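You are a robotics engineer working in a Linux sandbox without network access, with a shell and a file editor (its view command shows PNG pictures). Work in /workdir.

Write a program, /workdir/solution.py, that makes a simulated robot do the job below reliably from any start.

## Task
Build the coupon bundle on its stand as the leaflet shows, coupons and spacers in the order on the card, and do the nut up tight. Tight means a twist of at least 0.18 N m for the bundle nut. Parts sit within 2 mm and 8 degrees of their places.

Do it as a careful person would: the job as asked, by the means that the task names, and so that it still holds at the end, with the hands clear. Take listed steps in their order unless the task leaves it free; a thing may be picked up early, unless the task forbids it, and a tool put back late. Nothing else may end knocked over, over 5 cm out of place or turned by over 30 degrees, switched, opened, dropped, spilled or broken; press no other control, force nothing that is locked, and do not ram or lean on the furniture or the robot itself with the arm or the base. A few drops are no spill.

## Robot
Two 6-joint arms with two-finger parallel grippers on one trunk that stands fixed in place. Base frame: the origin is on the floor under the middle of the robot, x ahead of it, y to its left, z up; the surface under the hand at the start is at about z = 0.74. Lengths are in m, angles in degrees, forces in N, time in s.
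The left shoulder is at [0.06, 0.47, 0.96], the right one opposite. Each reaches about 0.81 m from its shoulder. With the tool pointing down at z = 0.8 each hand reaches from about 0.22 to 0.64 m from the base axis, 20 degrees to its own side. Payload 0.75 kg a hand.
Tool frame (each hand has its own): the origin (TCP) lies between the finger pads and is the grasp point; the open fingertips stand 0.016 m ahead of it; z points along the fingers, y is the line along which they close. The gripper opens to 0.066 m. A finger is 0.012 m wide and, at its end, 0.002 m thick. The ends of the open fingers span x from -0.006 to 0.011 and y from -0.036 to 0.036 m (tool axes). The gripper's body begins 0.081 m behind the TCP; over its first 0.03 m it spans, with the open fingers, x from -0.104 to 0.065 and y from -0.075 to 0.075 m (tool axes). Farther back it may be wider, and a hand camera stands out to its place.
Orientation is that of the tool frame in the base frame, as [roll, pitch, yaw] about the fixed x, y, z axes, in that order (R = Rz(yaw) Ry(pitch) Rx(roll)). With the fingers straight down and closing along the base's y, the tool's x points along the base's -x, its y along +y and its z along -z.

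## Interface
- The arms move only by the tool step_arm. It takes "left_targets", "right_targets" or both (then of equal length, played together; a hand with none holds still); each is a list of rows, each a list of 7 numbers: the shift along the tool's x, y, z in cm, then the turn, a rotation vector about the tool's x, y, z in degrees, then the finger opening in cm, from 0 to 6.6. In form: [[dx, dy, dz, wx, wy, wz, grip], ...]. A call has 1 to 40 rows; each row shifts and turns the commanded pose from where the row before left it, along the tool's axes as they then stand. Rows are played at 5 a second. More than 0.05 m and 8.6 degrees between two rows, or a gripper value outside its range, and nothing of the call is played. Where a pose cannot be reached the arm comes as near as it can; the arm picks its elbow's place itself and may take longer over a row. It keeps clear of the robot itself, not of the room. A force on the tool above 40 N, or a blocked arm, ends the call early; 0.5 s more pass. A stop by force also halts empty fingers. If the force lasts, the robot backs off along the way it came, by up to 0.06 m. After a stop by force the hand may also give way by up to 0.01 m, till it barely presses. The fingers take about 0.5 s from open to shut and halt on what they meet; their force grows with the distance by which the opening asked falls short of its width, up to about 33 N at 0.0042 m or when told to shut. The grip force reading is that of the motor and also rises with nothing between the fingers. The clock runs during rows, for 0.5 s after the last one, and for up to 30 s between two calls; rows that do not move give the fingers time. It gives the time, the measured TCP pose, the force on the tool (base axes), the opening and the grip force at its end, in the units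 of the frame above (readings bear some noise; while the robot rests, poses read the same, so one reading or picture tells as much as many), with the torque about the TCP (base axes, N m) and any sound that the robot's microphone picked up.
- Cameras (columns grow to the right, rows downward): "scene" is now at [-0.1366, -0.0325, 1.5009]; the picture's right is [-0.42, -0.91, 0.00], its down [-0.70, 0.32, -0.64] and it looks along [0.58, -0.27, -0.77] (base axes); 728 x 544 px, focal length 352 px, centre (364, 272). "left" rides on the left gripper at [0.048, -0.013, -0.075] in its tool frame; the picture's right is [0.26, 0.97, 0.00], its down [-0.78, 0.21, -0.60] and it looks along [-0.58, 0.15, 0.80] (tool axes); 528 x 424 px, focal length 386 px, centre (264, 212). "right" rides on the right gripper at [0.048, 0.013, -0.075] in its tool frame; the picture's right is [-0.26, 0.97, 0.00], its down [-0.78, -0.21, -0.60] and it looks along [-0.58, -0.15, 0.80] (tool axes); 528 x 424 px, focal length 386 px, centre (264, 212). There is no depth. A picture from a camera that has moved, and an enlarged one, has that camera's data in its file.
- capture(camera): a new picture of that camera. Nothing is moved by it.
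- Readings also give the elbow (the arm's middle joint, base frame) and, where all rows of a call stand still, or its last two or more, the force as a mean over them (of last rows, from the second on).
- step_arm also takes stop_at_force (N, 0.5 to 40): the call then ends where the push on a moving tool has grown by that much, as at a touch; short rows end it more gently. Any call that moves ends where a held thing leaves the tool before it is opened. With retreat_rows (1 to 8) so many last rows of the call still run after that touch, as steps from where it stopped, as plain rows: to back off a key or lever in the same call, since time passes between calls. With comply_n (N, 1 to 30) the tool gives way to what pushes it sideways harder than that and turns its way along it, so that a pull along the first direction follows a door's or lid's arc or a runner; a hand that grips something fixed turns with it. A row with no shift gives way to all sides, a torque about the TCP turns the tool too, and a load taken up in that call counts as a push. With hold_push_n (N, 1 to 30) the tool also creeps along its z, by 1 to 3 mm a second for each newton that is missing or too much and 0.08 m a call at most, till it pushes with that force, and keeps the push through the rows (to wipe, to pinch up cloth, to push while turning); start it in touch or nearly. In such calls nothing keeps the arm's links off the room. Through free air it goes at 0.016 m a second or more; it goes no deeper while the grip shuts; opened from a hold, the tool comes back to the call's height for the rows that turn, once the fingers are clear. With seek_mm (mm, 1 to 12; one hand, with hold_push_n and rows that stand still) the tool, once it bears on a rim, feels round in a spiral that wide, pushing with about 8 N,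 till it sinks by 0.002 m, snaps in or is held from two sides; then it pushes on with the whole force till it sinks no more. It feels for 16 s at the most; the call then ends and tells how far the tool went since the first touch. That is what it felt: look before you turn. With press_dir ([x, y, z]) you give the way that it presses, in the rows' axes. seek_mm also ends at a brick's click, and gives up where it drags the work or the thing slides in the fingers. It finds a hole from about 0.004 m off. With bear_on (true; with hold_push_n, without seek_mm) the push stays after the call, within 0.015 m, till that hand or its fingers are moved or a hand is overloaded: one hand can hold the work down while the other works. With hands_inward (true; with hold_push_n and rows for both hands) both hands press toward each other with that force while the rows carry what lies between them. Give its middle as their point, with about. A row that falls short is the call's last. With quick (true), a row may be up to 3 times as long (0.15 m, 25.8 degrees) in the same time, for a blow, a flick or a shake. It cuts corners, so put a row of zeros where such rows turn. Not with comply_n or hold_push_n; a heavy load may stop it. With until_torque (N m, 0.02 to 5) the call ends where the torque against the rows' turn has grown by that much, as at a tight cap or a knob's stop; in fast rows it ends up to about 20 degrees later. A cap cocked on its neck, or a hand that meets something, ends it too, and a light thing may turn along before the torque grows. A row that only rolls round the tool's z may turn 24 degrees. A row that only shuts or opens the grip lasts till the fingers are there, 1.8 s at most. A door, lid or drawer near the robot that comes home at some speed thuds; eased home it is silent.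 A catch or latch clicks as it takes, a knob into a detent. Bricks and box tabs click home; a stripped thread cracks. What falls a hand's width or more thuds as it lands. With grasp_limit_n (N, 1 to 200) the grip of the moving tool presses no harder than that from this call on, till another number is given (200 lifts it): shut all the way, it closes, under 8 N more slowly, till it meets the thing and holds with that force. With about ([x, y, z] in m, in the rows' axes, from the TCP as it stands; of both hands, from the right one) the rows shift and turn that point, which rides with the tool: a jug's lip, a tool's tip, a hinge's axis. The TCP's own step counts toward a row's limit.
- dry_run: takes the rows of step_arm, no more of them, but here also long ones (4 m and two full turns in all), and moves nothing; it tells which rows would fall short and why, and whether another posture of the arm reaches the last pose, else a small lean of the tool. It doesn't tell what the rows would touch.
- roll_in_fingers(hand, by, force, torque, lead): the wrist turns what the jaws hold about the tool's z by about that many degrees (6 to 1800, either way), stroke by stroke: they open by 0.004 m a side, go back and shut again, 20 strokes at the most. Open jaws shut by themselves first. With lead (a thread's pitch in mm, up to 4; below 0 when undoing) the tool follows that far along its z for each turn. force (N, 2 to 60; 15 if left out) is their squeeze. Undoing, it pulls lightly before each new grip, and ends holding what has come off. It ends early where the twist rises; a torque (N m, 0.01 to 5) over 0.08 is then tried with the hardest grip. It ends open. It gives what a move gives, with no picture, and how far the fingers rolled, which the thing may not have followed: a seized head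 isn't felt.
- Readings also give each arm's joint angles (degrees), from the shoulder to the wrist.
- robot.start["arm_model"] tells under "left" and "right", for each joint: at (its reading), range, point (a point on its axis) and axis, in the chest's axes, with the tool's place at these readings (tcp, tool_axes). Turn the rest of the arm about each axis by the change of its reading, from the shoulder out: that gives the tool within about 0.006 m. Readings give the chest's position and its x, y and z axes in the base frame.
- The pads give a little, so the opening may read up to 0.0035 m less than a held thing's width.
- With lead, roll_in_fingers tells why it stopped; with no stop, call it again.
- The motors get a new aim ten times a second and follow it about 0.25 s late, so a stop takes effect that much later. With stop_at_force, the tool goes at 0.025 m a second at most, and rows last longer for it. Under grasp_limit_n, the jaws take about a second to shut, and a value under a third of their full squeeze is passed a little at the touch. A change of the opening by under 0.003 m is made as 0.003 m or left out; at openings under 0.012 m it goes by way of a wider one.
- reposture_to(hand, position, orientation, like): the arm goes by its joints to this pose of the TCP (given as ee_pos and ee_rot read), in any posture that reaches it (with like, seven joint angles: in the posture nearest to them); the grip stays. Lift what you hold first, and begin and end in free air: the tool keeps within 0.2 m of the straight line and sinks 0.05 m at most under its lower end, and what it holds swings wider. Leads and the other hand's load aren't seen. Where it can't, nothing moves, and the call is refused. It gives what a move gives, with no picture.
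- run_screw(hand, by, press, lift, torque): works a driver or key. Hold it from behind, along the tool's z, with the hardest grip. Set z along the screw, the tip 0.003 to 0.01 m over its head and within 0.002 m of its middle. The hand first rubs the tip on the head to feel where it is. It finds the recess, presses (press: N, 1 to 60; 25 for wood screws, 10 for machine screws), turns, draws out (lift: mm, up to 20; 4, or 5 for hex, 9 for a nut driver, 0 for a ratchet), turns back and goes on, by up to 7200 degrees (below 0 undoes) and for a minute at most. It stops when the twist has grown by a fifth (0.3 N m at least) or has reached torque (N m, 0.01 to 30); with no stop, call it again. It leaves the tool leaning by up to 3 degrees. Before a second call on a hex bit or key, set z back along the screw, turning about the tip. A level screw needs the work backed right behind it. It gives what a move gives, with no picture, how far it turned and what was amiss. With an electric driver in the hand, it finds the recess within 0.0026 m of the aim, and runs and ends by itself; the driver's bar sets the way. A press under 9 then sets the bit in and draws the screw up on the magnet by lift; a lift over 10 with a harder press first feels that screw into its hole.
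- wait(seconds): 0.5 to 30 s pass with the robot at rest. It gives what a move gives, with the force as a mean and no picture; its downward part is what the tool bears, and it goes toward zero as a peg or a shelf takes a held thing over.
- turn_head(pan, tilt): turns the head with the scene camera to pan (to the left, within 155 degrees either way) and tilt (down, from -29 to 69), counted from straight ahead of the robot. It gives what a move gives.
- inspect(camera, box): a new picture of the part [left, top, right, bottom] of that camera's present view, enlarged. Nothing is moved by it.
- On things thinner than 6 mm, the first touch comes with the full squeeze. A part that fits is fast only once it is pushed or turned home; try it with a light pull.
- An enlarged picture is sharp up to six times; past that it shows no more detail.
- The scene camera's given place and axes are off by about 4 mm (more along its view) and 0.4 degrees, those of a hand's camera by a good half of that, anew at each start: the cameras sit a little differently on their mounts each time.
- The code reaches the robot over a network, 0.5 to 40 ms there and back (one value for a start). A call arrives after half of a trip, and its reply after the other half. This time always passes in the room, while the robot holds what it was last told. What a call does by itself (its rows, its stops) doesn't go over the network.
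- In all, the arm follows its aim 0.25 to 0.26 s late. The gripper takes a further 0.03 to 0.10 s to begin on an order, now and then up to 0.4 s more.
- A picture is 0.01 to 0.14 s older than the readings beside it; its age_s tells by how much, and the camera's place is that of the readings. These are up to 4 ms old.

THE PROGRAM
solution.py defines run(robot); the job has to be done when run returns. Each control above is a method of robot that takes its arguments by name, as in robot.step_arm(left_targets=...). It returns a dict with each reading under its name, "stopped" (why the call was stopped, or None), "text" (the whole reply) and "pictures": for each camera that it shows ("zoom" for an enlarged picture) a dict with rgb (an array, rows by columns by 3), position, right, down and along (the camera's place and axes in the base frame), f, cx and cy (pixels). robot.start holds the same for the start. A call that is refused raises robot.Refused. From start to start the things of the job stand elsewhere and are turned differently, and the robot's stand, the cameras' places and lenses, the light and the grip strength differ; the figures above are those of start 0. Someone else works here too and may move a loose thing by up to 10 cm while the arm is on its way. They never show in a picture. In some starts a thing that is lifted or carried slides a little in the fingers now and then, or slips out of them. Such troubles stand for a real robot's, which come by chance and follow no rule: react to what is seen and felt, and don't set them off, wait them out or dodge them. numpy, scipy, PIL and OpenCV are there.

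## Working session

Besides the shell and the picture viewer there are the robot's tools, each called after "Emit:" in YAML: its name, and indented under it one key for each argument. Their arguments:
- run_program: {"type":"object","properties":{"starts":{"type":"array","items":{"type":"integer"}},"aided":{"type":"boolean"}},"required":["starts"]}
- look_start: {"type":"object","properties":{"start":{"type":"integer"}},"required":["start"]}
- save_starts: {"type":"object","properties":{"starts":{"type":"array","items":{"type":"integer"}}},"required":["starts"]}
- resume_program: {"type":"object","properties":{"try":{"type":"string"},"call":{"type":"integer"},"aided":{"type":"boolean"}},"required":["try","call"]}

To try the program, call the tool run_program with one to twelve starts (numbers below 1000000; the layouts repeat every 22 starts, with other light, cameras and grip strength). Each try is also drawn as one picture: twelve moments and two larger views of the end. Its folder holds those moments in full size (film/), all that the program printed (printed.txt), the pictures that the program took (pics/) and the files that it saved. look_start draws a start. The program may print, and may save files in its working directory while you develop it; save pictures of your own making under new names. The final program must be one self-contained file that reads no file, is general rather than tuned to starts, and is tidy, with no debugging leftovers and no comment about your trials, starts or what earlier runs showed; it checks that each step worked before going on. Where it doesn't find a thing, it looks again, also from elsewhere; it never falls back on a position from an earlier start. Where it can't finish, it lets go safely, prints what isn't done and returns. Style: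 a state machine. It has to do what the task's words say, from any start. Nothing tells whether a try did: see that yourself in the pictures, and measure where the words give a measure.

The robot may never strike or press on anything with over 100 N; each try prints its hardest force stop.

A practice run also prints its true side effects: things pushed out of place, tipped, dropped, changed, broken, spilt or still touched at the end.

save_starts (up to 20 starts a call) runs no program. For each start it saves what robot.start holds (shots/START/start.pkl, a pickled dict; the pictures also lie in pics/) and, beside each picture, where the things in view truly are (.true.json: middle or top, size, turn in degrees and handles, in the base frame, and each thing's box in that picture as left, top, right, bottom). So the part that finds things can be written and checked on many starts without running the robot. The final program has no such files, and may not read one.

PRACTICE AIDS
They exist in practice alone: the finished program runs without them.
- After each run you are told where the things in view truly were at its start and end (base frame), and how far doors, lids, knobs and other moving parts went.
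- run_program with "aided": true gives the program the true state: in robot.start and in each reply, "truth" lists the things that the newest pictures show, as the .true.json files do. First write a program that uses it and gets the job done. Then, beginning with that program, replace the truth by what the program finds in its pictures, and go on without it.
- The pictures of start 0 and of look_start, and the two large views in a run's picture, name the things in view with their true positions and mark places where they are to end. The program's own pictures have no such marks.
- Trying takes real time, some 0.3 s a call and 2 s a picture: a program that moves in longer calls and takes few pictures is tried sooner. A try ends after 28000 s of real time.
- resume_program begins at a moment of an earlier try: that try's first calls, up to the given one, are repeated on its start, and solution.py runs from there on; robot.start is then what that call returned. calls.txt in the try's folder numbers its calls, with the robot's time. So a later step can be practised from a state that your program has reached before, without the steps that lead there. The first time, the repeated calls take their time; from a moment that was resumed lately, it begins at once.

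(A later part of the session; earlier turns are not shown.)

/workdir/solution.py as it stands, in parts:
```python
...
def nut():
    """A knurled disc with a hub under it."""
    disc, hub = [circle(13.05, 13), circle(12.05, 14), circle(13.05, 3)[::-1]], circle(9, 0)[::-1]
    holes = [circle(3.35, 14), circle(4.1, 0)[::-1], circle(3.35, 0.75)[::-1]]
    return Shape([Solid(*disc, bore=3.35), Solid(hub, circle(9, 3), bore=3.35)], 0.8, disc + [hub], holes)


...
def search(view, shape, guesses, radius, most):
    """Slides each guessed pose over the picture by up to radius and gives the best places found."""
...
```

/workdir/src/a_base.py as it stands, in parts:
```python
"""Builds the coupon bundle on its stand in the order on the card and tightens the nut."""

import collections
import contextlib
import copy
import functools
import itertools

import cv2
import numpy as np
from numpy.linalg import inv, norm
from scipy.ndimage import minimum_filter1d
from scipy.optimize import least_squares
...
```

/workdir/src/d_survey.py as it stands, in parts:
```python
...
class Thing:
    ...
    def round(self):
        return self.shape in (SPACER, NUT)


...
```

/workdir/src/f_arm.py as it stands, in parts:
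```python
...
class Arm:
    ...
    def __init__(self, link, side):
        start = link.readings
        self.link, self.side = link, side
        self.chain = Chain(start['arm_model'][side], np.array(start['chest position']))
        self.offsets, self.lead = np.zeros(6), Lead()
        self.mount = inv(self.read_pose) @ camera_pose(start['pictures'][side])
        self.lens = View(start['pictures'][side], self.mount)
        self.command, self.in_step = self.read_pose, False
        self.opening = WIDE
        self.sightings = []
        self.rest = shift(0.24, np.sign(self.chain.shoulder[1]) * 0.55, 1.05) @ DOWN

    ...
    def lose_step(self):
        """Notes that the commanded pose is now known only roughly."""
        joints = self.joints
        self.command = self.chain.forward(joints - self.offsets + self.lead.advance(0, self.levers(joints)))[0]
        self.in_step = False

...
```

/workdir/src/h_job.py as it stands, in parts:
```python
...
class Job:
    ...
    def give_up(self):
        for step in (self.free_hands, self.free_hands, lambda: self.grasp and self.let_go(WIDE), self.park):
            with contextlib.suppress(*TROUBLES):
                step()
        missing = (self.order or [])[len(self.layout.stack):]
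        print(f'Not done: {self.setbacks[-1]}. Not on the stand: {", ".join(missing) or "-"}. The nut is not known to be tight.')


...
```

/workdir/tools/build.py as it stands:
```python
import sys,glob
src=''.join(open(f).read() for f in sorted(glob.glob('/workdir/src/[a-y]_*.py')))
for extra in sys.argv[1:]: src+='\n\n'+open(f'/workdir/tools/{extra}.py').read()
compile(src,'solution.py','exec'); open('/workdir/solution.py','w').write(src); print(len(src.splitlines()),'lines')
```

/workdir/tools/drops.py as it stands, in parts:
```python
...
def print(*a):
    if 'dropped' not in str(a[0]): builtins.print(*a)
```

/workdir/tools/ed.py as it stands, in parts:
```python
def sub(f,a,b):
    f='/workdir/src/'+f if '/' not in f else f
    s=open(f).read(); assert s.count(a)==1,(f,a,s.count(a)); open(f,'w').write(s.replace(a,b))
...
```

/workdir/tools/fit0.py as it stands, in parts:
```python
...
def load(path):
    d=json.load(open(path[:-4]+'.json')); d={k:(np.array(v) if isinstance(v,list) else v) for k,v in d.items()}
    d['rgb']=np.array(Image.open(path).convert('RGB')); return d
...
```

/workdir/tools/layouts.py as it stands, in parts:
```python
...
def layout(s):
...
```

```bash
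cd /workdir; cat tools/resume.py; cat tools/stop1.py; cat tools/ed.py; cat tools/again.py | head -60; for s in 233 239 240 232; do grep -n -B7 "roll 300 False" runs/037_start$s/notes.txt | head -9 | cut -c1-120; done
```

```text
"""resume.py RUN state [nth] [newstate]: embeds a checkpoint"""
import sys,pickle,zlib,base64
C=pickle.load(open(f'/workdir/runs/{sys.argv[1]}/check.pkl','rb')); c=[c for c in C if c[1]==sys.argv[2]][int(sys.argv[3]) if len(sys.argv)>3 else -1]
open('/workdir/tools/_resume.py','w').write(f'RESUME=({sys.argv[4] if len(sys.argv)>4 else c[1]!r},{base64.b64encode(zlib.compress(c[2])).decode()!r})\n'); print('call',c[0])
_choose=Job.choose; _N=[]
def choose(s):
    _N.append(len(s.layout.stack))
    if _N[-1]>=STOP or len(s.setbacks)>3: return None
    return _choose(s)
Job.choose=choose
def sub(f,a,b):
    f='/workdir/src/'+f if '/' not in f else f
    s=open(f).read(); assert s.count(a)==1,(f,a,s.count(a)); open(f,'w').write(s.replace(a,b))
def between(f,a,b,new):
    f='/workdir/src/'+f if '/' not in f else f
    s=open(f).read(); assert s.count(a)==1,(f,a,s.count(a)); i=s.index(a); j=s.index(b,i+1) if b else len(s); open(f,'w').write(s[:i]+new+s[j:])
"""library: replays a state of a try from its recorded replies, with the present code"""
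exec(open('/workdir/tools/t_take.py').read().split("if sys.argv[0].endswith('t_take")[0])
import functools
class End(BaseException): pass
@functools.lru_cache(2)
def rec_of(run): return loadrec(run)
@functools.lru_cache(2)
def checks_of(run): return pickle.load(open(f'/workdir/runs/{run}/check.pkl','rb'))
class Replay:
    class Refused(Exception): pass
    def __init__(s,log,i): s.log,s.i,s.truth=log,i,{}
    def __getattr__(s,name):
        def call(**kw):
            if s.i>=len(s.log): raise End
            n,k,r=s.log[s.i]
            if name=='step_arm' and n!=name: return next(r for n,k,r in s.log[s.i::-1] if n=='step_arm')
            while n=='step_arm' and name!=n: s.i+=1; s.job.link.readings=r; n,k,r=s.log[s.i]
            s.i+=1
            if n!=name: raise End
            if r.get('pictures'):
                for th in r.get('truth',[]): s.truth[(th['name'],tuple(np.round(th['centre'],3)))]=th
            return {**r,'pictures':{c:{**p,'rgb':np.array(Image.open(p['file']).convert('RGB'))} for c,p in r['pictures'].items()}}
        return call
def again(run,call,name):
    start,log=rec_of(run)
    c,n,blob=[c for c in checks_of(run) if c[1]==name and c[0]>=call][0]
    j=Job.__new__(Job); j.__dict__.update(Load(io.BytesIO(blob)).load()); j.link.robot=Replay(log,c); j.link.robot.job=j; j.planner.setbacks=j.setbacks; j.__dict__.setdefault('pushes',0)
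    return j
OVER=[]
_init=Overview.__init__
def _keep(s,views,whole): _init(s,views,whole); OVER.append(s); del OVER[:-3]
Overview.__init__=_keep
def closeup(view,point,half=.06,things=(),size=330,text=''):
    u=view.pixels(point); r=max(int(half*view.scale(point)),8); k=size/(2*r)
    M=np.float32([[k,0,size/2-k*u[0]],[0,k,size/2-k*u[1]]]); im=cv2.warpAffine((255*(view.rgb/255.)**.8).astype(np.uint8),M,(size,size),flags=cv2.INTER_CUBIC)
    for t in things:
        P=view.edges(t.shape,t.pose)[1]
        for p in P[::2]: cv2.circle(im,tuple(np.int32(np.round(M@[*p,1]))),1,(255,0,255) if t.doubtful else (0,255,0),-1)
        cv2.putText(im,t.name[:8],tuple(np.int32(M@[*view.pixels(t.pose[:3,3]),1])+[8,-8]),0,.35,(0,255,255))
    for i,t in enumerate(text.split('\n')): cv2.putText(im,t,(3,12+13*i),0,0.42,(255,255,0))
    return im
372- 870.6 #464    fingers right 0 24.7
373- 877.5 #466    roll 300 True j6 150.3 F [-0.5, 0.5, 2.7] Mz 0.04 w 0.0247
374- 878.7 #467 run_down 
375- 880.5 #469    settle right True 1 [0.7 0.8 0.7]
376- 883.9 #471    fit grip_nut<run_down NUT 0.69 249 [-0.5 -0.5 -0.1  0.3 -0.4 -0.2]
377- 886.2 #473    settle right True 2 [ 0.4 -0.3  0.7]
378- 887.4 #474    fingers right 0 23.1
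379: 890.9 #476    roll 300 False j6 -68.0 F [-1.1, -0.8, 0.4] Mz -0.22 w 0.0231
436-1052.4 #591    fingers left 0 24.8
437-1059.4 #593    roll 300 True j6 151.2 F [-1.6, 3.3, 12.7] Mz 0.08 w 0.0248
438-1060.5 #594 run_down 
439-1062.5 #596    settle left True 1 [ 0.7 -0.5 -1.9]
440-1065.9 #598    fit grip_nut<run_down NUT 0.74 244 [-0.1  0.   0.3 -0.2  0.3  0.3]
441-1065.9 #598    settle left True 0 [ 0.3  0.2 -0.5]
442-1067.5 #599    fingers left 0 23.2
443:1071.5 #601    roll 300 False j6 -50.2 F [-0.8, -0.7, 4.2] Mz -0.18 w 0.0232
415-1004.6 #531    fingers right 0 23.2
416-1011.6 #533    roll 300 True j6 151.3 F [0.0, -1.7, 10.9] Mz 0.03 w 0.0232
417-1012.7 #534 run_down 
418-1013.8 #535    settle right True 0 [0.5 1.9 0.4]
419-1017.1 #537    fit grip_nut<run_down NUT 0.63 243 [-0.1  0.5  0.3  0.1  0.1 -0.4]
420-1017.1 #537    settle right True 0 [0.5 0.4 0.4]
421-1018.6 #538    fingers right 0 24.5
422:1022.3 #540    roll 300 False j6 -52.7 F [0.0, -0.3, -2.4] Mz 0.0 w 0.0239
384- 938.5 #530    fingers right 0 24.6
385- 945.4 #532    roll 300 True j6 150.0 F [-1.5, -4.2, 11.5] Mz 0.02 w 0.0246
386- 946.6 #533 run_down 
387- 948.6 #535    settle right True 1 [ 0.8 -1.2 -0.7]
388- 952.0 #537    fit grip_nut<run_down NUT 0.69 244 [ 0.1 -0.1  0.3  0.1 -0.2  0.5]
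389- 952.0 #537    settle right True 0 [-0.1 -1.2  0.3]
390- 953.5 #538    fingers right 0 24.8
391: 957.3 #540    roll 300 False j6 -51.7 F [-0.2, 0.9, 0.5] Mz -0.16 w 0.0244
```

```bash
cd /workdir; python3 - <<'E'
import pickle,glob,numpy as np
for d in sorted(glob.glob('runs/037_start*')):
    start,log=pickle.load(open(d+'/rec.pkl','rb'))
    for i,(n,kw,r) in enumerate(log):
        if isinstance(r,dict) and r.get('stopped') and 'torque' in r['stopped']:
            h='left' if 'left_targets' in kw else 'right'
            rows=[log[j][2] for j in range(i-2,i+4) if isinstance(log[j][2],dict) and h+'_ee_pos' in log[j][2]]
            print(d[-3:],h[0],'z',[round(x[h+'_ee_pos'][2]*1000,1) for x in rows],'Fz',[x[h+'_contact_force'][2] for x in rows], 'dz rows', round(sum(x[2] for x in log[i+1][1][h+'_targets'])*10,1))
E
```

```text
232 r z [862.4, 862.2, 861.9, 861.8, 865.5, 869.5] Fz [0.4, 7.4, 0.5, -9.1, -0.3, -0.6] dz rows -15.3
233 r z [863.6, 863.5, 863.3, 863.3, 871.0, 872.8] Fz [-0.2, 7.5, 0.4, -4.4, -0.9, -0.1] dz rows -15.0
234 r z [864.6, 864.1, 862.3, 862.4, 862.5, 862.7] Fz [0.7, 14.3, 0.3, -5.1, 0.6, -1.4] dz rows -5.6
235 r z [862.6, 862.6, 862.3, 862.1, 866.1, 872.9] Fz [-0.8, 7.8, 0.2, -7.0, 0.0, -1.0] dz rows -13.8
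236 r z [863.3, 863.2, 862.0, 862.0, 862.1, 862.1] Fz [4.6, 14.3, -0.3, -1.3, 0.5, -0.3] dz rows -2.6
237 r z [864.2, 864.2, 863.5, 863.5, 863.5, 863.2] Fz [2.6, 11.7, 2.0, -4.0, 0.3, -1.5] dz rows -7.7
238 r z [865.3, 865.2, 865.0, 865.7, 868.5, 868.8] Fz [1.2, 13.0, 0.8, -8.5, 0.2, -0.6] dz rows -9.2
239 l z [862.9, 862.9, 862.6, 862.6, 869.6, 872.6] Fz [0.1, 8.6, 4.2, -3.7, 0.4, -1.0] dz rows -14.6
240 r z [863.0, 862.9, 862.5, 862.4, 861.7, 873.0] Fz [4.7, 14.2, -2.4, 1.6, 0.0, -0.3] dz rows -4.7
241 l z [861.2, 861.1, 860.7, 860.8, 860.8, 860.9] Fz [3.6, 13.0, 0.7, -2.1, -0.9, -0.9] dz rows -6.7
247 r z [863.4, 863.2, 862.9, 862.8, 868.5, 872.4] Fz [-0.3, 11.0, 0.0, -6.3, -0.1, -0.4] dz rows -11.7
247 r z [862.6, 862.4, 862.5, 862.5, 862.9, 862.6] Fz [2.7, 12.5, 0.7, -4.2, -0.8, -0.6] dz rows -4.5
250 r z [862.3, 862.2, 861.9, 862.0, 869.5, 868.8] Fz [0.3, 5.6, 0.3, -7.5, -0.2, 0.0] dz rows -16.9
```

```bash
cd /workdir; python3 - <<'E'
exec(open('tools/ed.py').read())
sub('f_arm.py',"""                self.command, self.in_step = self.read_pose, False
                return False
""","""                self.lead.load = 0.0
                self.lose_step()
                return False
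""")
E
python3 tools/resume.py 037_start233 run_down -1; python3 tools/build.py record _resume; grep -n "run_down \|tighten " runs/037_start233/notes.txt | tail -3; sed -n 465,470p runs/037_start233/calls.txt | cut -c1-150
```

```text
call 467
2033 lines
376: 883.9 #471    fit grip_nut<run_down NUT 0.69 249 [-0.5 -0.5 -0.1  0.3 -0.4 -0.2]
380: 892.0 #477 tighten 
382: 895.8 #482    fit grip_nut<tighten NUT 0.68 238 [ 2.8 -2.6  0.5 -0.2 -0.2  0.5]
465 871.8 s step_arm
466 877.5 s step_arm
467 878.7 s step_arm
468 879.6 s step_arm
469 880.5 s step_arm
470 883.9 s step_arm
```

Emit:
resume_program:
  try: "037_start233"
  call: 467

```text
start 233: the program ran to its end; ended at 913 s after 24 calls; force stops 0; side effects: none; picture: runs/038_start233/film.png
truly, at the start (base frame, m): coupon stand middle [0.384, -0.024, 0.798], turned -53.0 degrees; end plate middle [0.447, 0.226, 0.756], turned -10.0 degrees; copper coupon middle [0.375, 0.282, 0.756], turned -9.0 degrees; brass spacer middle [0.469, 0.133, 0.744], turned 83.0 degrees; bronze coupon middle [0.468, 0.357, 0.756], turned -7.0 degrees; brass spacer middle [0.418, -0.207, 0.744], turned 1.0 degrees; brass coupon middle [0.382, 0.326, 0.756], turned -10.0 degrees; blued steel coupon middle [0.454, 0.27, 0.756], turned -8.0 degrees; cast iron coupon middle [0.368, 0.239, 0.756], turned -11.0 degrees; aluminium coupon middle [0.461, 0.313, 0.756], turned -9.0 degrees; plastic spacer middle [0.373, -0.259, 0.744], turned 133.0 degrees; end plate middle [0.389, 0.369, 0.756], turned -8.0 degrees; bundle nut middle [0.401, -0.378, 0.747], turned -6.0 degrees; spacer board middle [0.51, -0.15, 0.743], turned -90.0 degrees; ribbed board middle [0.418, 0.298, 0.747], turned -99.0 degrees
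truly, at the end (base frame, m): coupon stand middle [0.328, -0.001, 0.798], turned -90.0 degrees; end plate middle [0.329, -0.001, 0.76], turned 90.0 degrees; copper coupon middle [0.329, -0.001, 0.772], turned 90.0 degrees; brass spacer middle [0.328, -0.001, 0.777], turned 123.0 degrees; bronze coupon middle [0.329, -0.001, 0.783], turned -90.0 degrees; brass coupon middle [0.329, -0.001, 0.794], turned 89.0 degrees; blued steel coupon middle [0.329, -0.001, 0.805], turned 90.0 degrees; cast iron coupon middle [0.329, -0.001, 0.816], turned 89.0 degrees; aluminium coupon middle [0.329, -0.001, 0.827], turned 89.0 degrees; end plate middle [0.328, -0.001, 0.839], turned 89.0 degrees; bundle nut middle [0.328, -0.001, 0.848], turned -40.0 degrees; ribbed board middle [0.418, 0.298, 0.747], turned -99.0 degrees
stack 15 cpu 5 wall 201
```

```bash
cd /workdir; cat runs/038_start233/notes.txt | cut -c1-140; python3 tools/resume.py 037_start239 run_down -1; python3 tools/build.py record _resume
```

```text
 878.7 #0 run_down 
 879.6 #1    settle right True 0 [-0.7 -2.4 -0.8]
 883.0 #3    fit grip_nut<run_down NUT 0.66 245 [-0.3 -0.5 -0.1  0.3 -0.4  0.3]
 884.4 #4    settle right True 1 [0.3 0.3 0.6]
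 885.5 #5    fingers right 0 23.1
 888.9 #7    roll 300 False j6 -73.2 F [0.3, 1.6, 0.1] Mz -0.26 w 0.0231
 890.0 #8 tighten 
 891.1 #9    settle right True 0 [-0.1 -0.2  1. ]
 892.0 #11    fit grip_nut<tighten NUT 0.71 248 [-0.5  0.2  0.6 -0.2 -0.1 -0.1]
 892.0 #11    settle right True 0 [ 0.7 -0.8  1. ]
 893.5 #12    fingers right 0 24.4
 895.6 #14    roll 4 True j6 -57.7 F [-0.2, -0.2, 11.3] Mz 0.32 w 0.0244
 896.4 #15    roll 4 True j6 -53.9 F [-0.2, 0.7, 12.1] Mz 0.3 w 0.0244
 897.1 #16    roll 4 True j6 -50.0 F [0.9, 0.3, 12.4] Mz 0.38 w 0.0244
 897.9 #17    roll 4 True j6 -46.2 F [-0.8, -1.2, 12.2] Mz 0.43 w 0.0244
 902.0 #20 check_nut 
 904.7 #23    fit find_stand<find_on_stud bundle 0.63 1071 [ 1.1  0.2  1.1 -0.  -0.3 -0.2]
 904.7 #23    fit find_on_stud<check_nut NUT 0.8 214 [-0.1  0.2 -0.2 -0.3  0.5  1.6]
call 594
2033 lines
```

Emit:
resume_program:
  try: "037_start239"
  call: 594

```text
start 239: the program ran to its end; ended at 1102 s after 33 calls; force stops 0; side effects: none; picture: runs/039_start239/film.png
truly, at the start (base frame, m): coupon stand middle [0.578, 0.021, 0.798], turned -73.0 degrees; end plate middle [0.6, 0.147, 0.756], turned 9.0 degrees; plastic spacer middle [0.489, -0.273, 0.75], turned 131.0 degrees; copper coupon middle [0.513, 0.176, 0.756], turned 10.0 degrees; brass spacer middle [0.587, -0.234, 0.744], turned -131.0 degrees; bronze coupon middle [0.577, 0.277, 0.756], turned 12.0 degrees; brass coupon middle [0.506, 0.219, 0.756], turned 9.0 degrees; plastic spacer middle [0.439, -0.044, 0.744], turned 1.0 degrees; blued steel coupon middle [0.592, 0.19, 0.756], turned 11.0 degrees; steel spacer middle [0.666, -0.119, 0.744], turned -158.0 degrees; cast iron coupon middle [0.521, 0.133, 0.756], turned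 8.0 degrees; steel spacer middle [0.552, -0.056, 0.744], turned 120.0 degrees; aluminium coupon middle [0.584, 0.233, 0.756], turned 10.0 degrees; plastic spacer middle [0.359, -0.202, 0.744], turned -109.0 degrees; end plate middle [0.498, 0.262, 0.756], turned 11.0 degrees; bundle nut middle [0.505, 0.008, 0.747], turned 94.0 degrees
truly, at the end (base frame, m): coupon stand middle [0.294, 0.003, 0.798], turned -91.0 degrees; end plate middle [0.295, 0.003, 0.839], turned -92.0 degrees; copper coupon middle [0.295, 0.004, 0.772], turned 89.0 degrees; bronze coupon middle [0.294, 0.004, 0.783], turned 89.0 degrees; brass coupon middle [0.295, 0.003, 0.794], turned 89.0 degrees; plastic spacer middle [0.294, 0.003, 0.766], turned -46.0 degrees; blued steel coupon middle [0.295, 0.004, 0.805], turned 88.0 degrees; cast iron coupon middle [0.295, 0.004, 0.816], turned 89.0 degrees; aluminium coupon middle [0.295, 0.004, 0.827], turned 88.0 degrees; end plate middle [0.295, 0.004, 0.76], turned 89.0 degrees; bundle nut middle [0.294, 0.003, 0.848], turned 81.0 degrees
stack 15 cpu 6 wall 273
```

```bash
cd /workdir; cat runs/039_start239/notes.txt | cut -c1-140; python3 tools/resume.py 037_start250 run_down -1; python3 tools/build.py record _resume
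```

```text
1060.5 #0 run_down 
1063.2 #3    settle left True 2 [1.1 0.1 0.8]
1066.6 #5    fit grip_nut<run_down NUT 0.72 245 [-0.2 -0.2  0.4 -0.2  0.1  0.5]
1068.8 #7    settle left True 2 [-0.2 -0.3 -0.4]
1070.0 #8    fingers left 0 23.2
1073.9 #10    roll 300 False j6 -41.7 F [0.4, -0.3, 3.4] Mz -0.25 w 0.0232
1075.0 #11 tighten 
1075.9 #12    settle left True 0 [-0.5 -0.7 -0.1]
1076.6 #14    fit grip_nut<tighten NUT 0.67 244 [ 0.2 -0.1  0.8  0.1  0.4 -0.9]
1076.6 #14    settle left True 0 [-0.8 -0.2 -0.1]
1078.1 #15    fingers left 0 24.9
1080.0 #17    roll 4 True j6 -57.5 F [0.4, -1.1, 8.6] Mz 0.15 w 0.0248
1080.7 #18    roll 4 True j6 -53.2 F [0.3, -1.4, 12.6] Mz 0.03 w 0.0242
1081.4 #19    roll 4 True j6 -49.7 F [-0.6, -0.2, 9.1] Mz 0.12 w 0.0236
1082.2 #20    roll 4 True j6 -45.6 F [-0.2, 0.5, 7.5] Mz 0.19 w 0.0233
1082.9 #21    roll 4 True j6 -41.8 F [-0.4, -0.7, 10.7] Mz 0.26 w 0.0232
1083.7 #22    roll 4 True j6 -38.3 F [-1.8, 0.0, 8.6] Mz 0.32 w 0.0232
1084.4 #23    roll 4 True j6 -34.3 F [0.3, 0.4, 7.9] Mz 0.33 w 0.0232
1085.3 #24    roll 4 True j6 -29.7 F [-0.3, -1.5, 7.9] Mz 0.27 w 0.0232
1086.2 #25    roll 4 True j6 -26.2 F [-1.5, 0.4, 8.0] Mz 0.37 w 0.0233
1086.9 #26    roll 4 True j6 -22.0 F [-0.3, -1.2, 10.1] Mz 0.42 w 0.0234
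1090.9 #29 check_nut 
1093.6 #32    fit find_stand<find_on_stud bundle 0.55 1309 [-0.2  0.1  0.5  0.2  0.4 -1.4]
1093.6 #32    fit find_on_stud<check_nut NUT 0.8 240 [-0.9  0.3  0.9  0.3 -0.2 -0.5]
call 499
2033 lines
```

View /workdir/runs/037_start247/film.png

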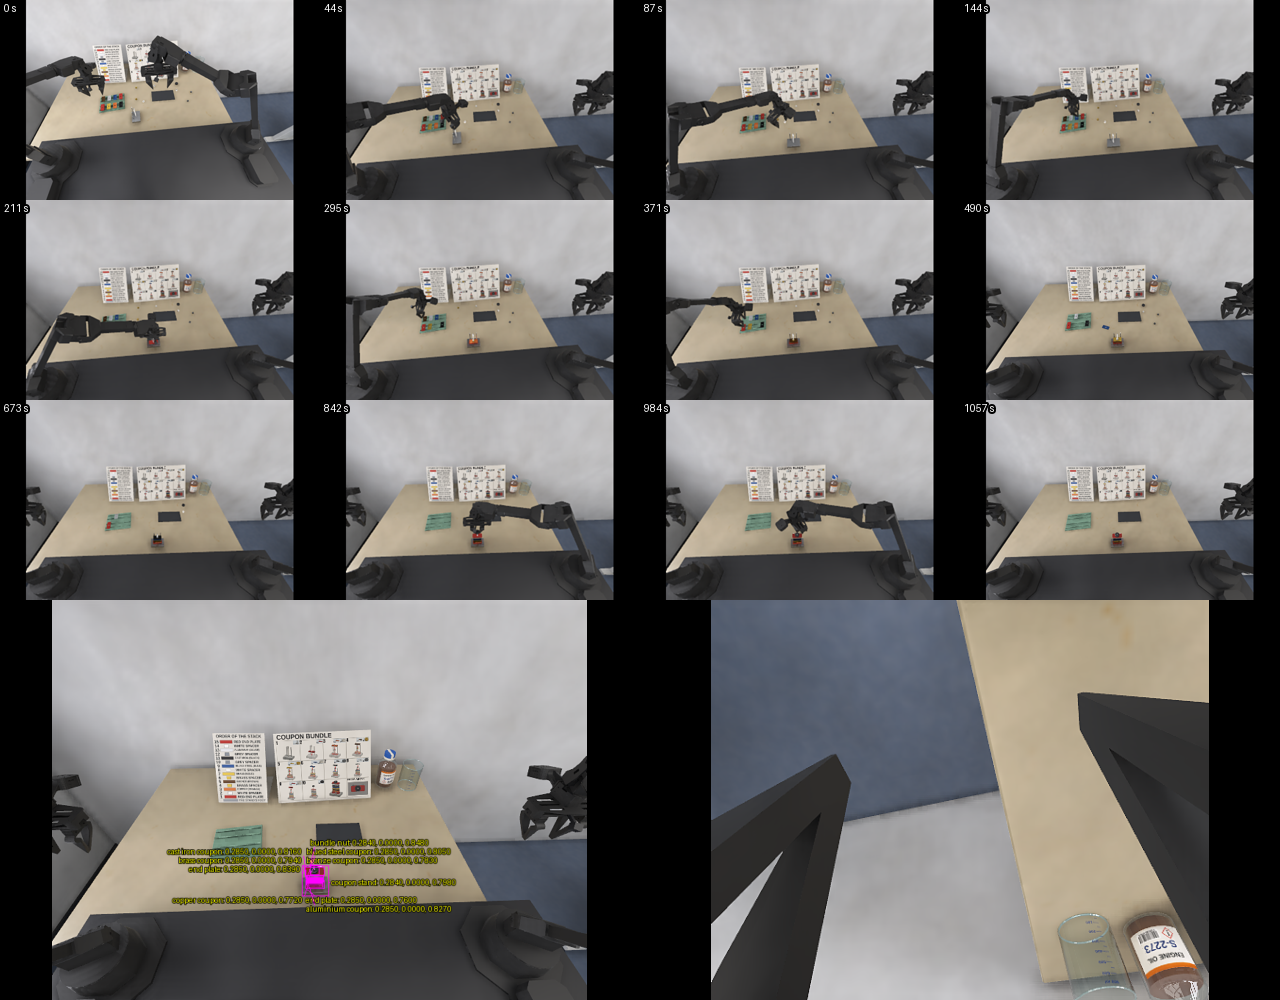

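```bash
cd /workdir; python3 tools/build.py; python3 -m pyflakes solution.py 2>&1 | head; python3 - <<'E'
import ast,re,collections
s=open('/workdir/solution.py').read(); t=ast.parse(s)
names=collections.Counter()
for n in ast.walk(t):
    if isinstance(n,ast.Name) and isinstance(n.ctx,ast.Load): names[n.id]+=1
    if isinstance(n,ast.Attribute) and isinstance(n.ctx,ast.Load): names[n.attr]+=1
for n in ast.walk(t):
    if isinstance(n,(ast.FunctionDef,ast.ClassDef)) and not names[n.name] and not n.name.startswith('__'): print('unused def',n.name)
    if isinstance(n,ast.Name) and isinstance(n.ctx,ast.Store) and not names[n.id] and n.id!='_': print('unused name',n.id,n.lineno)
    if isinstance(n,ast.Attribute) and isinstance(n.ctx,ast.Store) and not names[n.attr]: print('unused attr',n.attr,n.lineno)
    if isinstance(n,(ast.Import,ast.ImportFrom)):
        for a in n.names:
            if not names[(a.asname or a.name)]: print('unused import',a.name)
    if isinstance(n,ast.FunctionDef):
        used={m.id for m in ast.walk(n) if isinstance(m,ast.Name)}
        for a in n.args.args:
            if a.arg not in used and a.arg!='self': print('unused arg',n.name,a.arg)
print('max line',max(map(len,s.splitlines())))
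for i,l in enumerate(s.splitlines(),1):
    if re.search(r'open\(|print\(|pickle|truth|trial|debug|TODO|\brun \d|start \d',l): print(i,l)
E
grep -n "#" solution.py | grep -v -- "-----" ; grep -n -B3 -A1 "fitting shapes to pictures" solution.py
```

```text
1935 lines
python3.13: No module named pyflakes
max line 150
1931         print(f'Not done: {self.setbacks[-1]}. Not on the stand: {", ".join(missing) or "-"}. The nut is not known to be tight.')
460:# A tint is a colour's lightness, redness and yellowness, in logarithms and counted from the table's.
1045:STRAINED = 20   # the cost of a pose at the very end of an arm's reach
1339:TROUBLES = (Setback, ValueError, cv2.error)   # the last two come from fits to pictures that show too little
1340:THREAD_START, PITCH = 107 * MM, 1 * MM   # the height at which the nut meets the thread, and its advance in a turn
1342:SNUG, TIGHT = 0.15, 0.29                 # N m beyond the twist of the freely running nut; the task asks for 0.18
1352:        self.setbacks = []            # since a part was last put on the stand
1355:        self.bias = np.zeros(2)       # from where the head's camera shows things to where the hands find them
1356:        self.stand_shown = None       # where the head's camera shows the stand, till it is moved
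1357:        self.places = []              # all places at which the stand has stood
1358:        self.ready = False            # whether the stand is between the arms and both have seen it there
1360:        self.held = None              # the pose in the tool of what was gripped, till it is let go
1361:        self.missed = []              # places at which a hand did not find a part
1362:        self.nut_height = None        # how high the nut is, once it is on the stud
1363:        self.free_twists = [0.05]     # what the wrist reads while the nut runs freely
266-                least = min(least, first.distance(points).min())
267-    return least
268-
269:# ---------------------------------------------------------------- fitting shapes to pictures
270-
```

```bash
cd /workdir; python3 - <<'E'
exec(open('tools/ed.py').read())
s=open('src/c_vision.py').read()
if not s.startswith('\n\n#'): open('src/c_vision.py','w').write('\n'+s)
sub('a_base.py','''"""Builds the coupon bundle on its stand in the order on the card and tightens the nut."""''',
'''"""Builds the coupon bundle on its stand in the order on the card and tightens the nut.

The job is a state machine (class Job):

    getting ready   prepare -> read_order -> survey -> fetch_stand -> meet_stand
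    each part       choose -> examine -> pick -> align -> thread -> lower -> check
                    (by way of look_around, make_room, relay or nudge where needed)
    the nut         choose -> examine -> pick -> align -> thread -> start_nut -> run_down -> tighten -> check_nut
    any setback     recover -> survey, or give_up after too many in a row

Things are found by their colour and then measured by fitting their shapes to the edges in the pictures.
"""''')
sub('h_job.py',"""        missing = (self.order or [])[len(self.layout.stack):]
        print(f'Not done: {self.setbacks[-1]}. Not on the stand: {", ".join(missing) or "-"}. The nut is not known to be tight.')
""","""        missing = ', '.join(self.order[len(self.layout.stack):]) if self.order else 'all parts'
        print(f'Not done: {self.setbacks[-1]}. Still to be stacked: {missing or "nothing"}. The nut is not known to be tight.')
""")
E
python3 tools/build.py; cp -r src src_bak_040; cp solution.py final_040.py; head -30 solution.py
```

```text
1947 lines
"""Builds the coupon bundle on its stand in the order on the card and tightens the nut.

The job is a state machine (class Job):

    getting ready   prepare -> read_order -> survey -> fetch_stand -> meet_stand
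    each part       choose -> examine -> pick -> align -> thread -> lower -> check
                    (by way of look_around, make_room, relay or nudge where needed)
    the nut         choose -> examine -> pick -> align -> thread -> start_nut -> run_down -> tighten -> check_nut
    any setback     recover -> survey, or give_up after too many in a row

Things are found by their colour and then measured by fitting their shapes to the edges in the pictures.
"""

import collections
import contextlib
import copy
import functools
import itertools

import cv2
import numpy as np
from numpy.linalg import inv, norm
from scipy.ndimage import minimum_filter1d
from scipy.optimize import least_squares
from scipy.spatial import ConvexHull
from scipy.spatial.transform import Rotation

MM = 0.001
TABLE = 0.74
UP = np.array([0.0, 0.0, 1.0])
```

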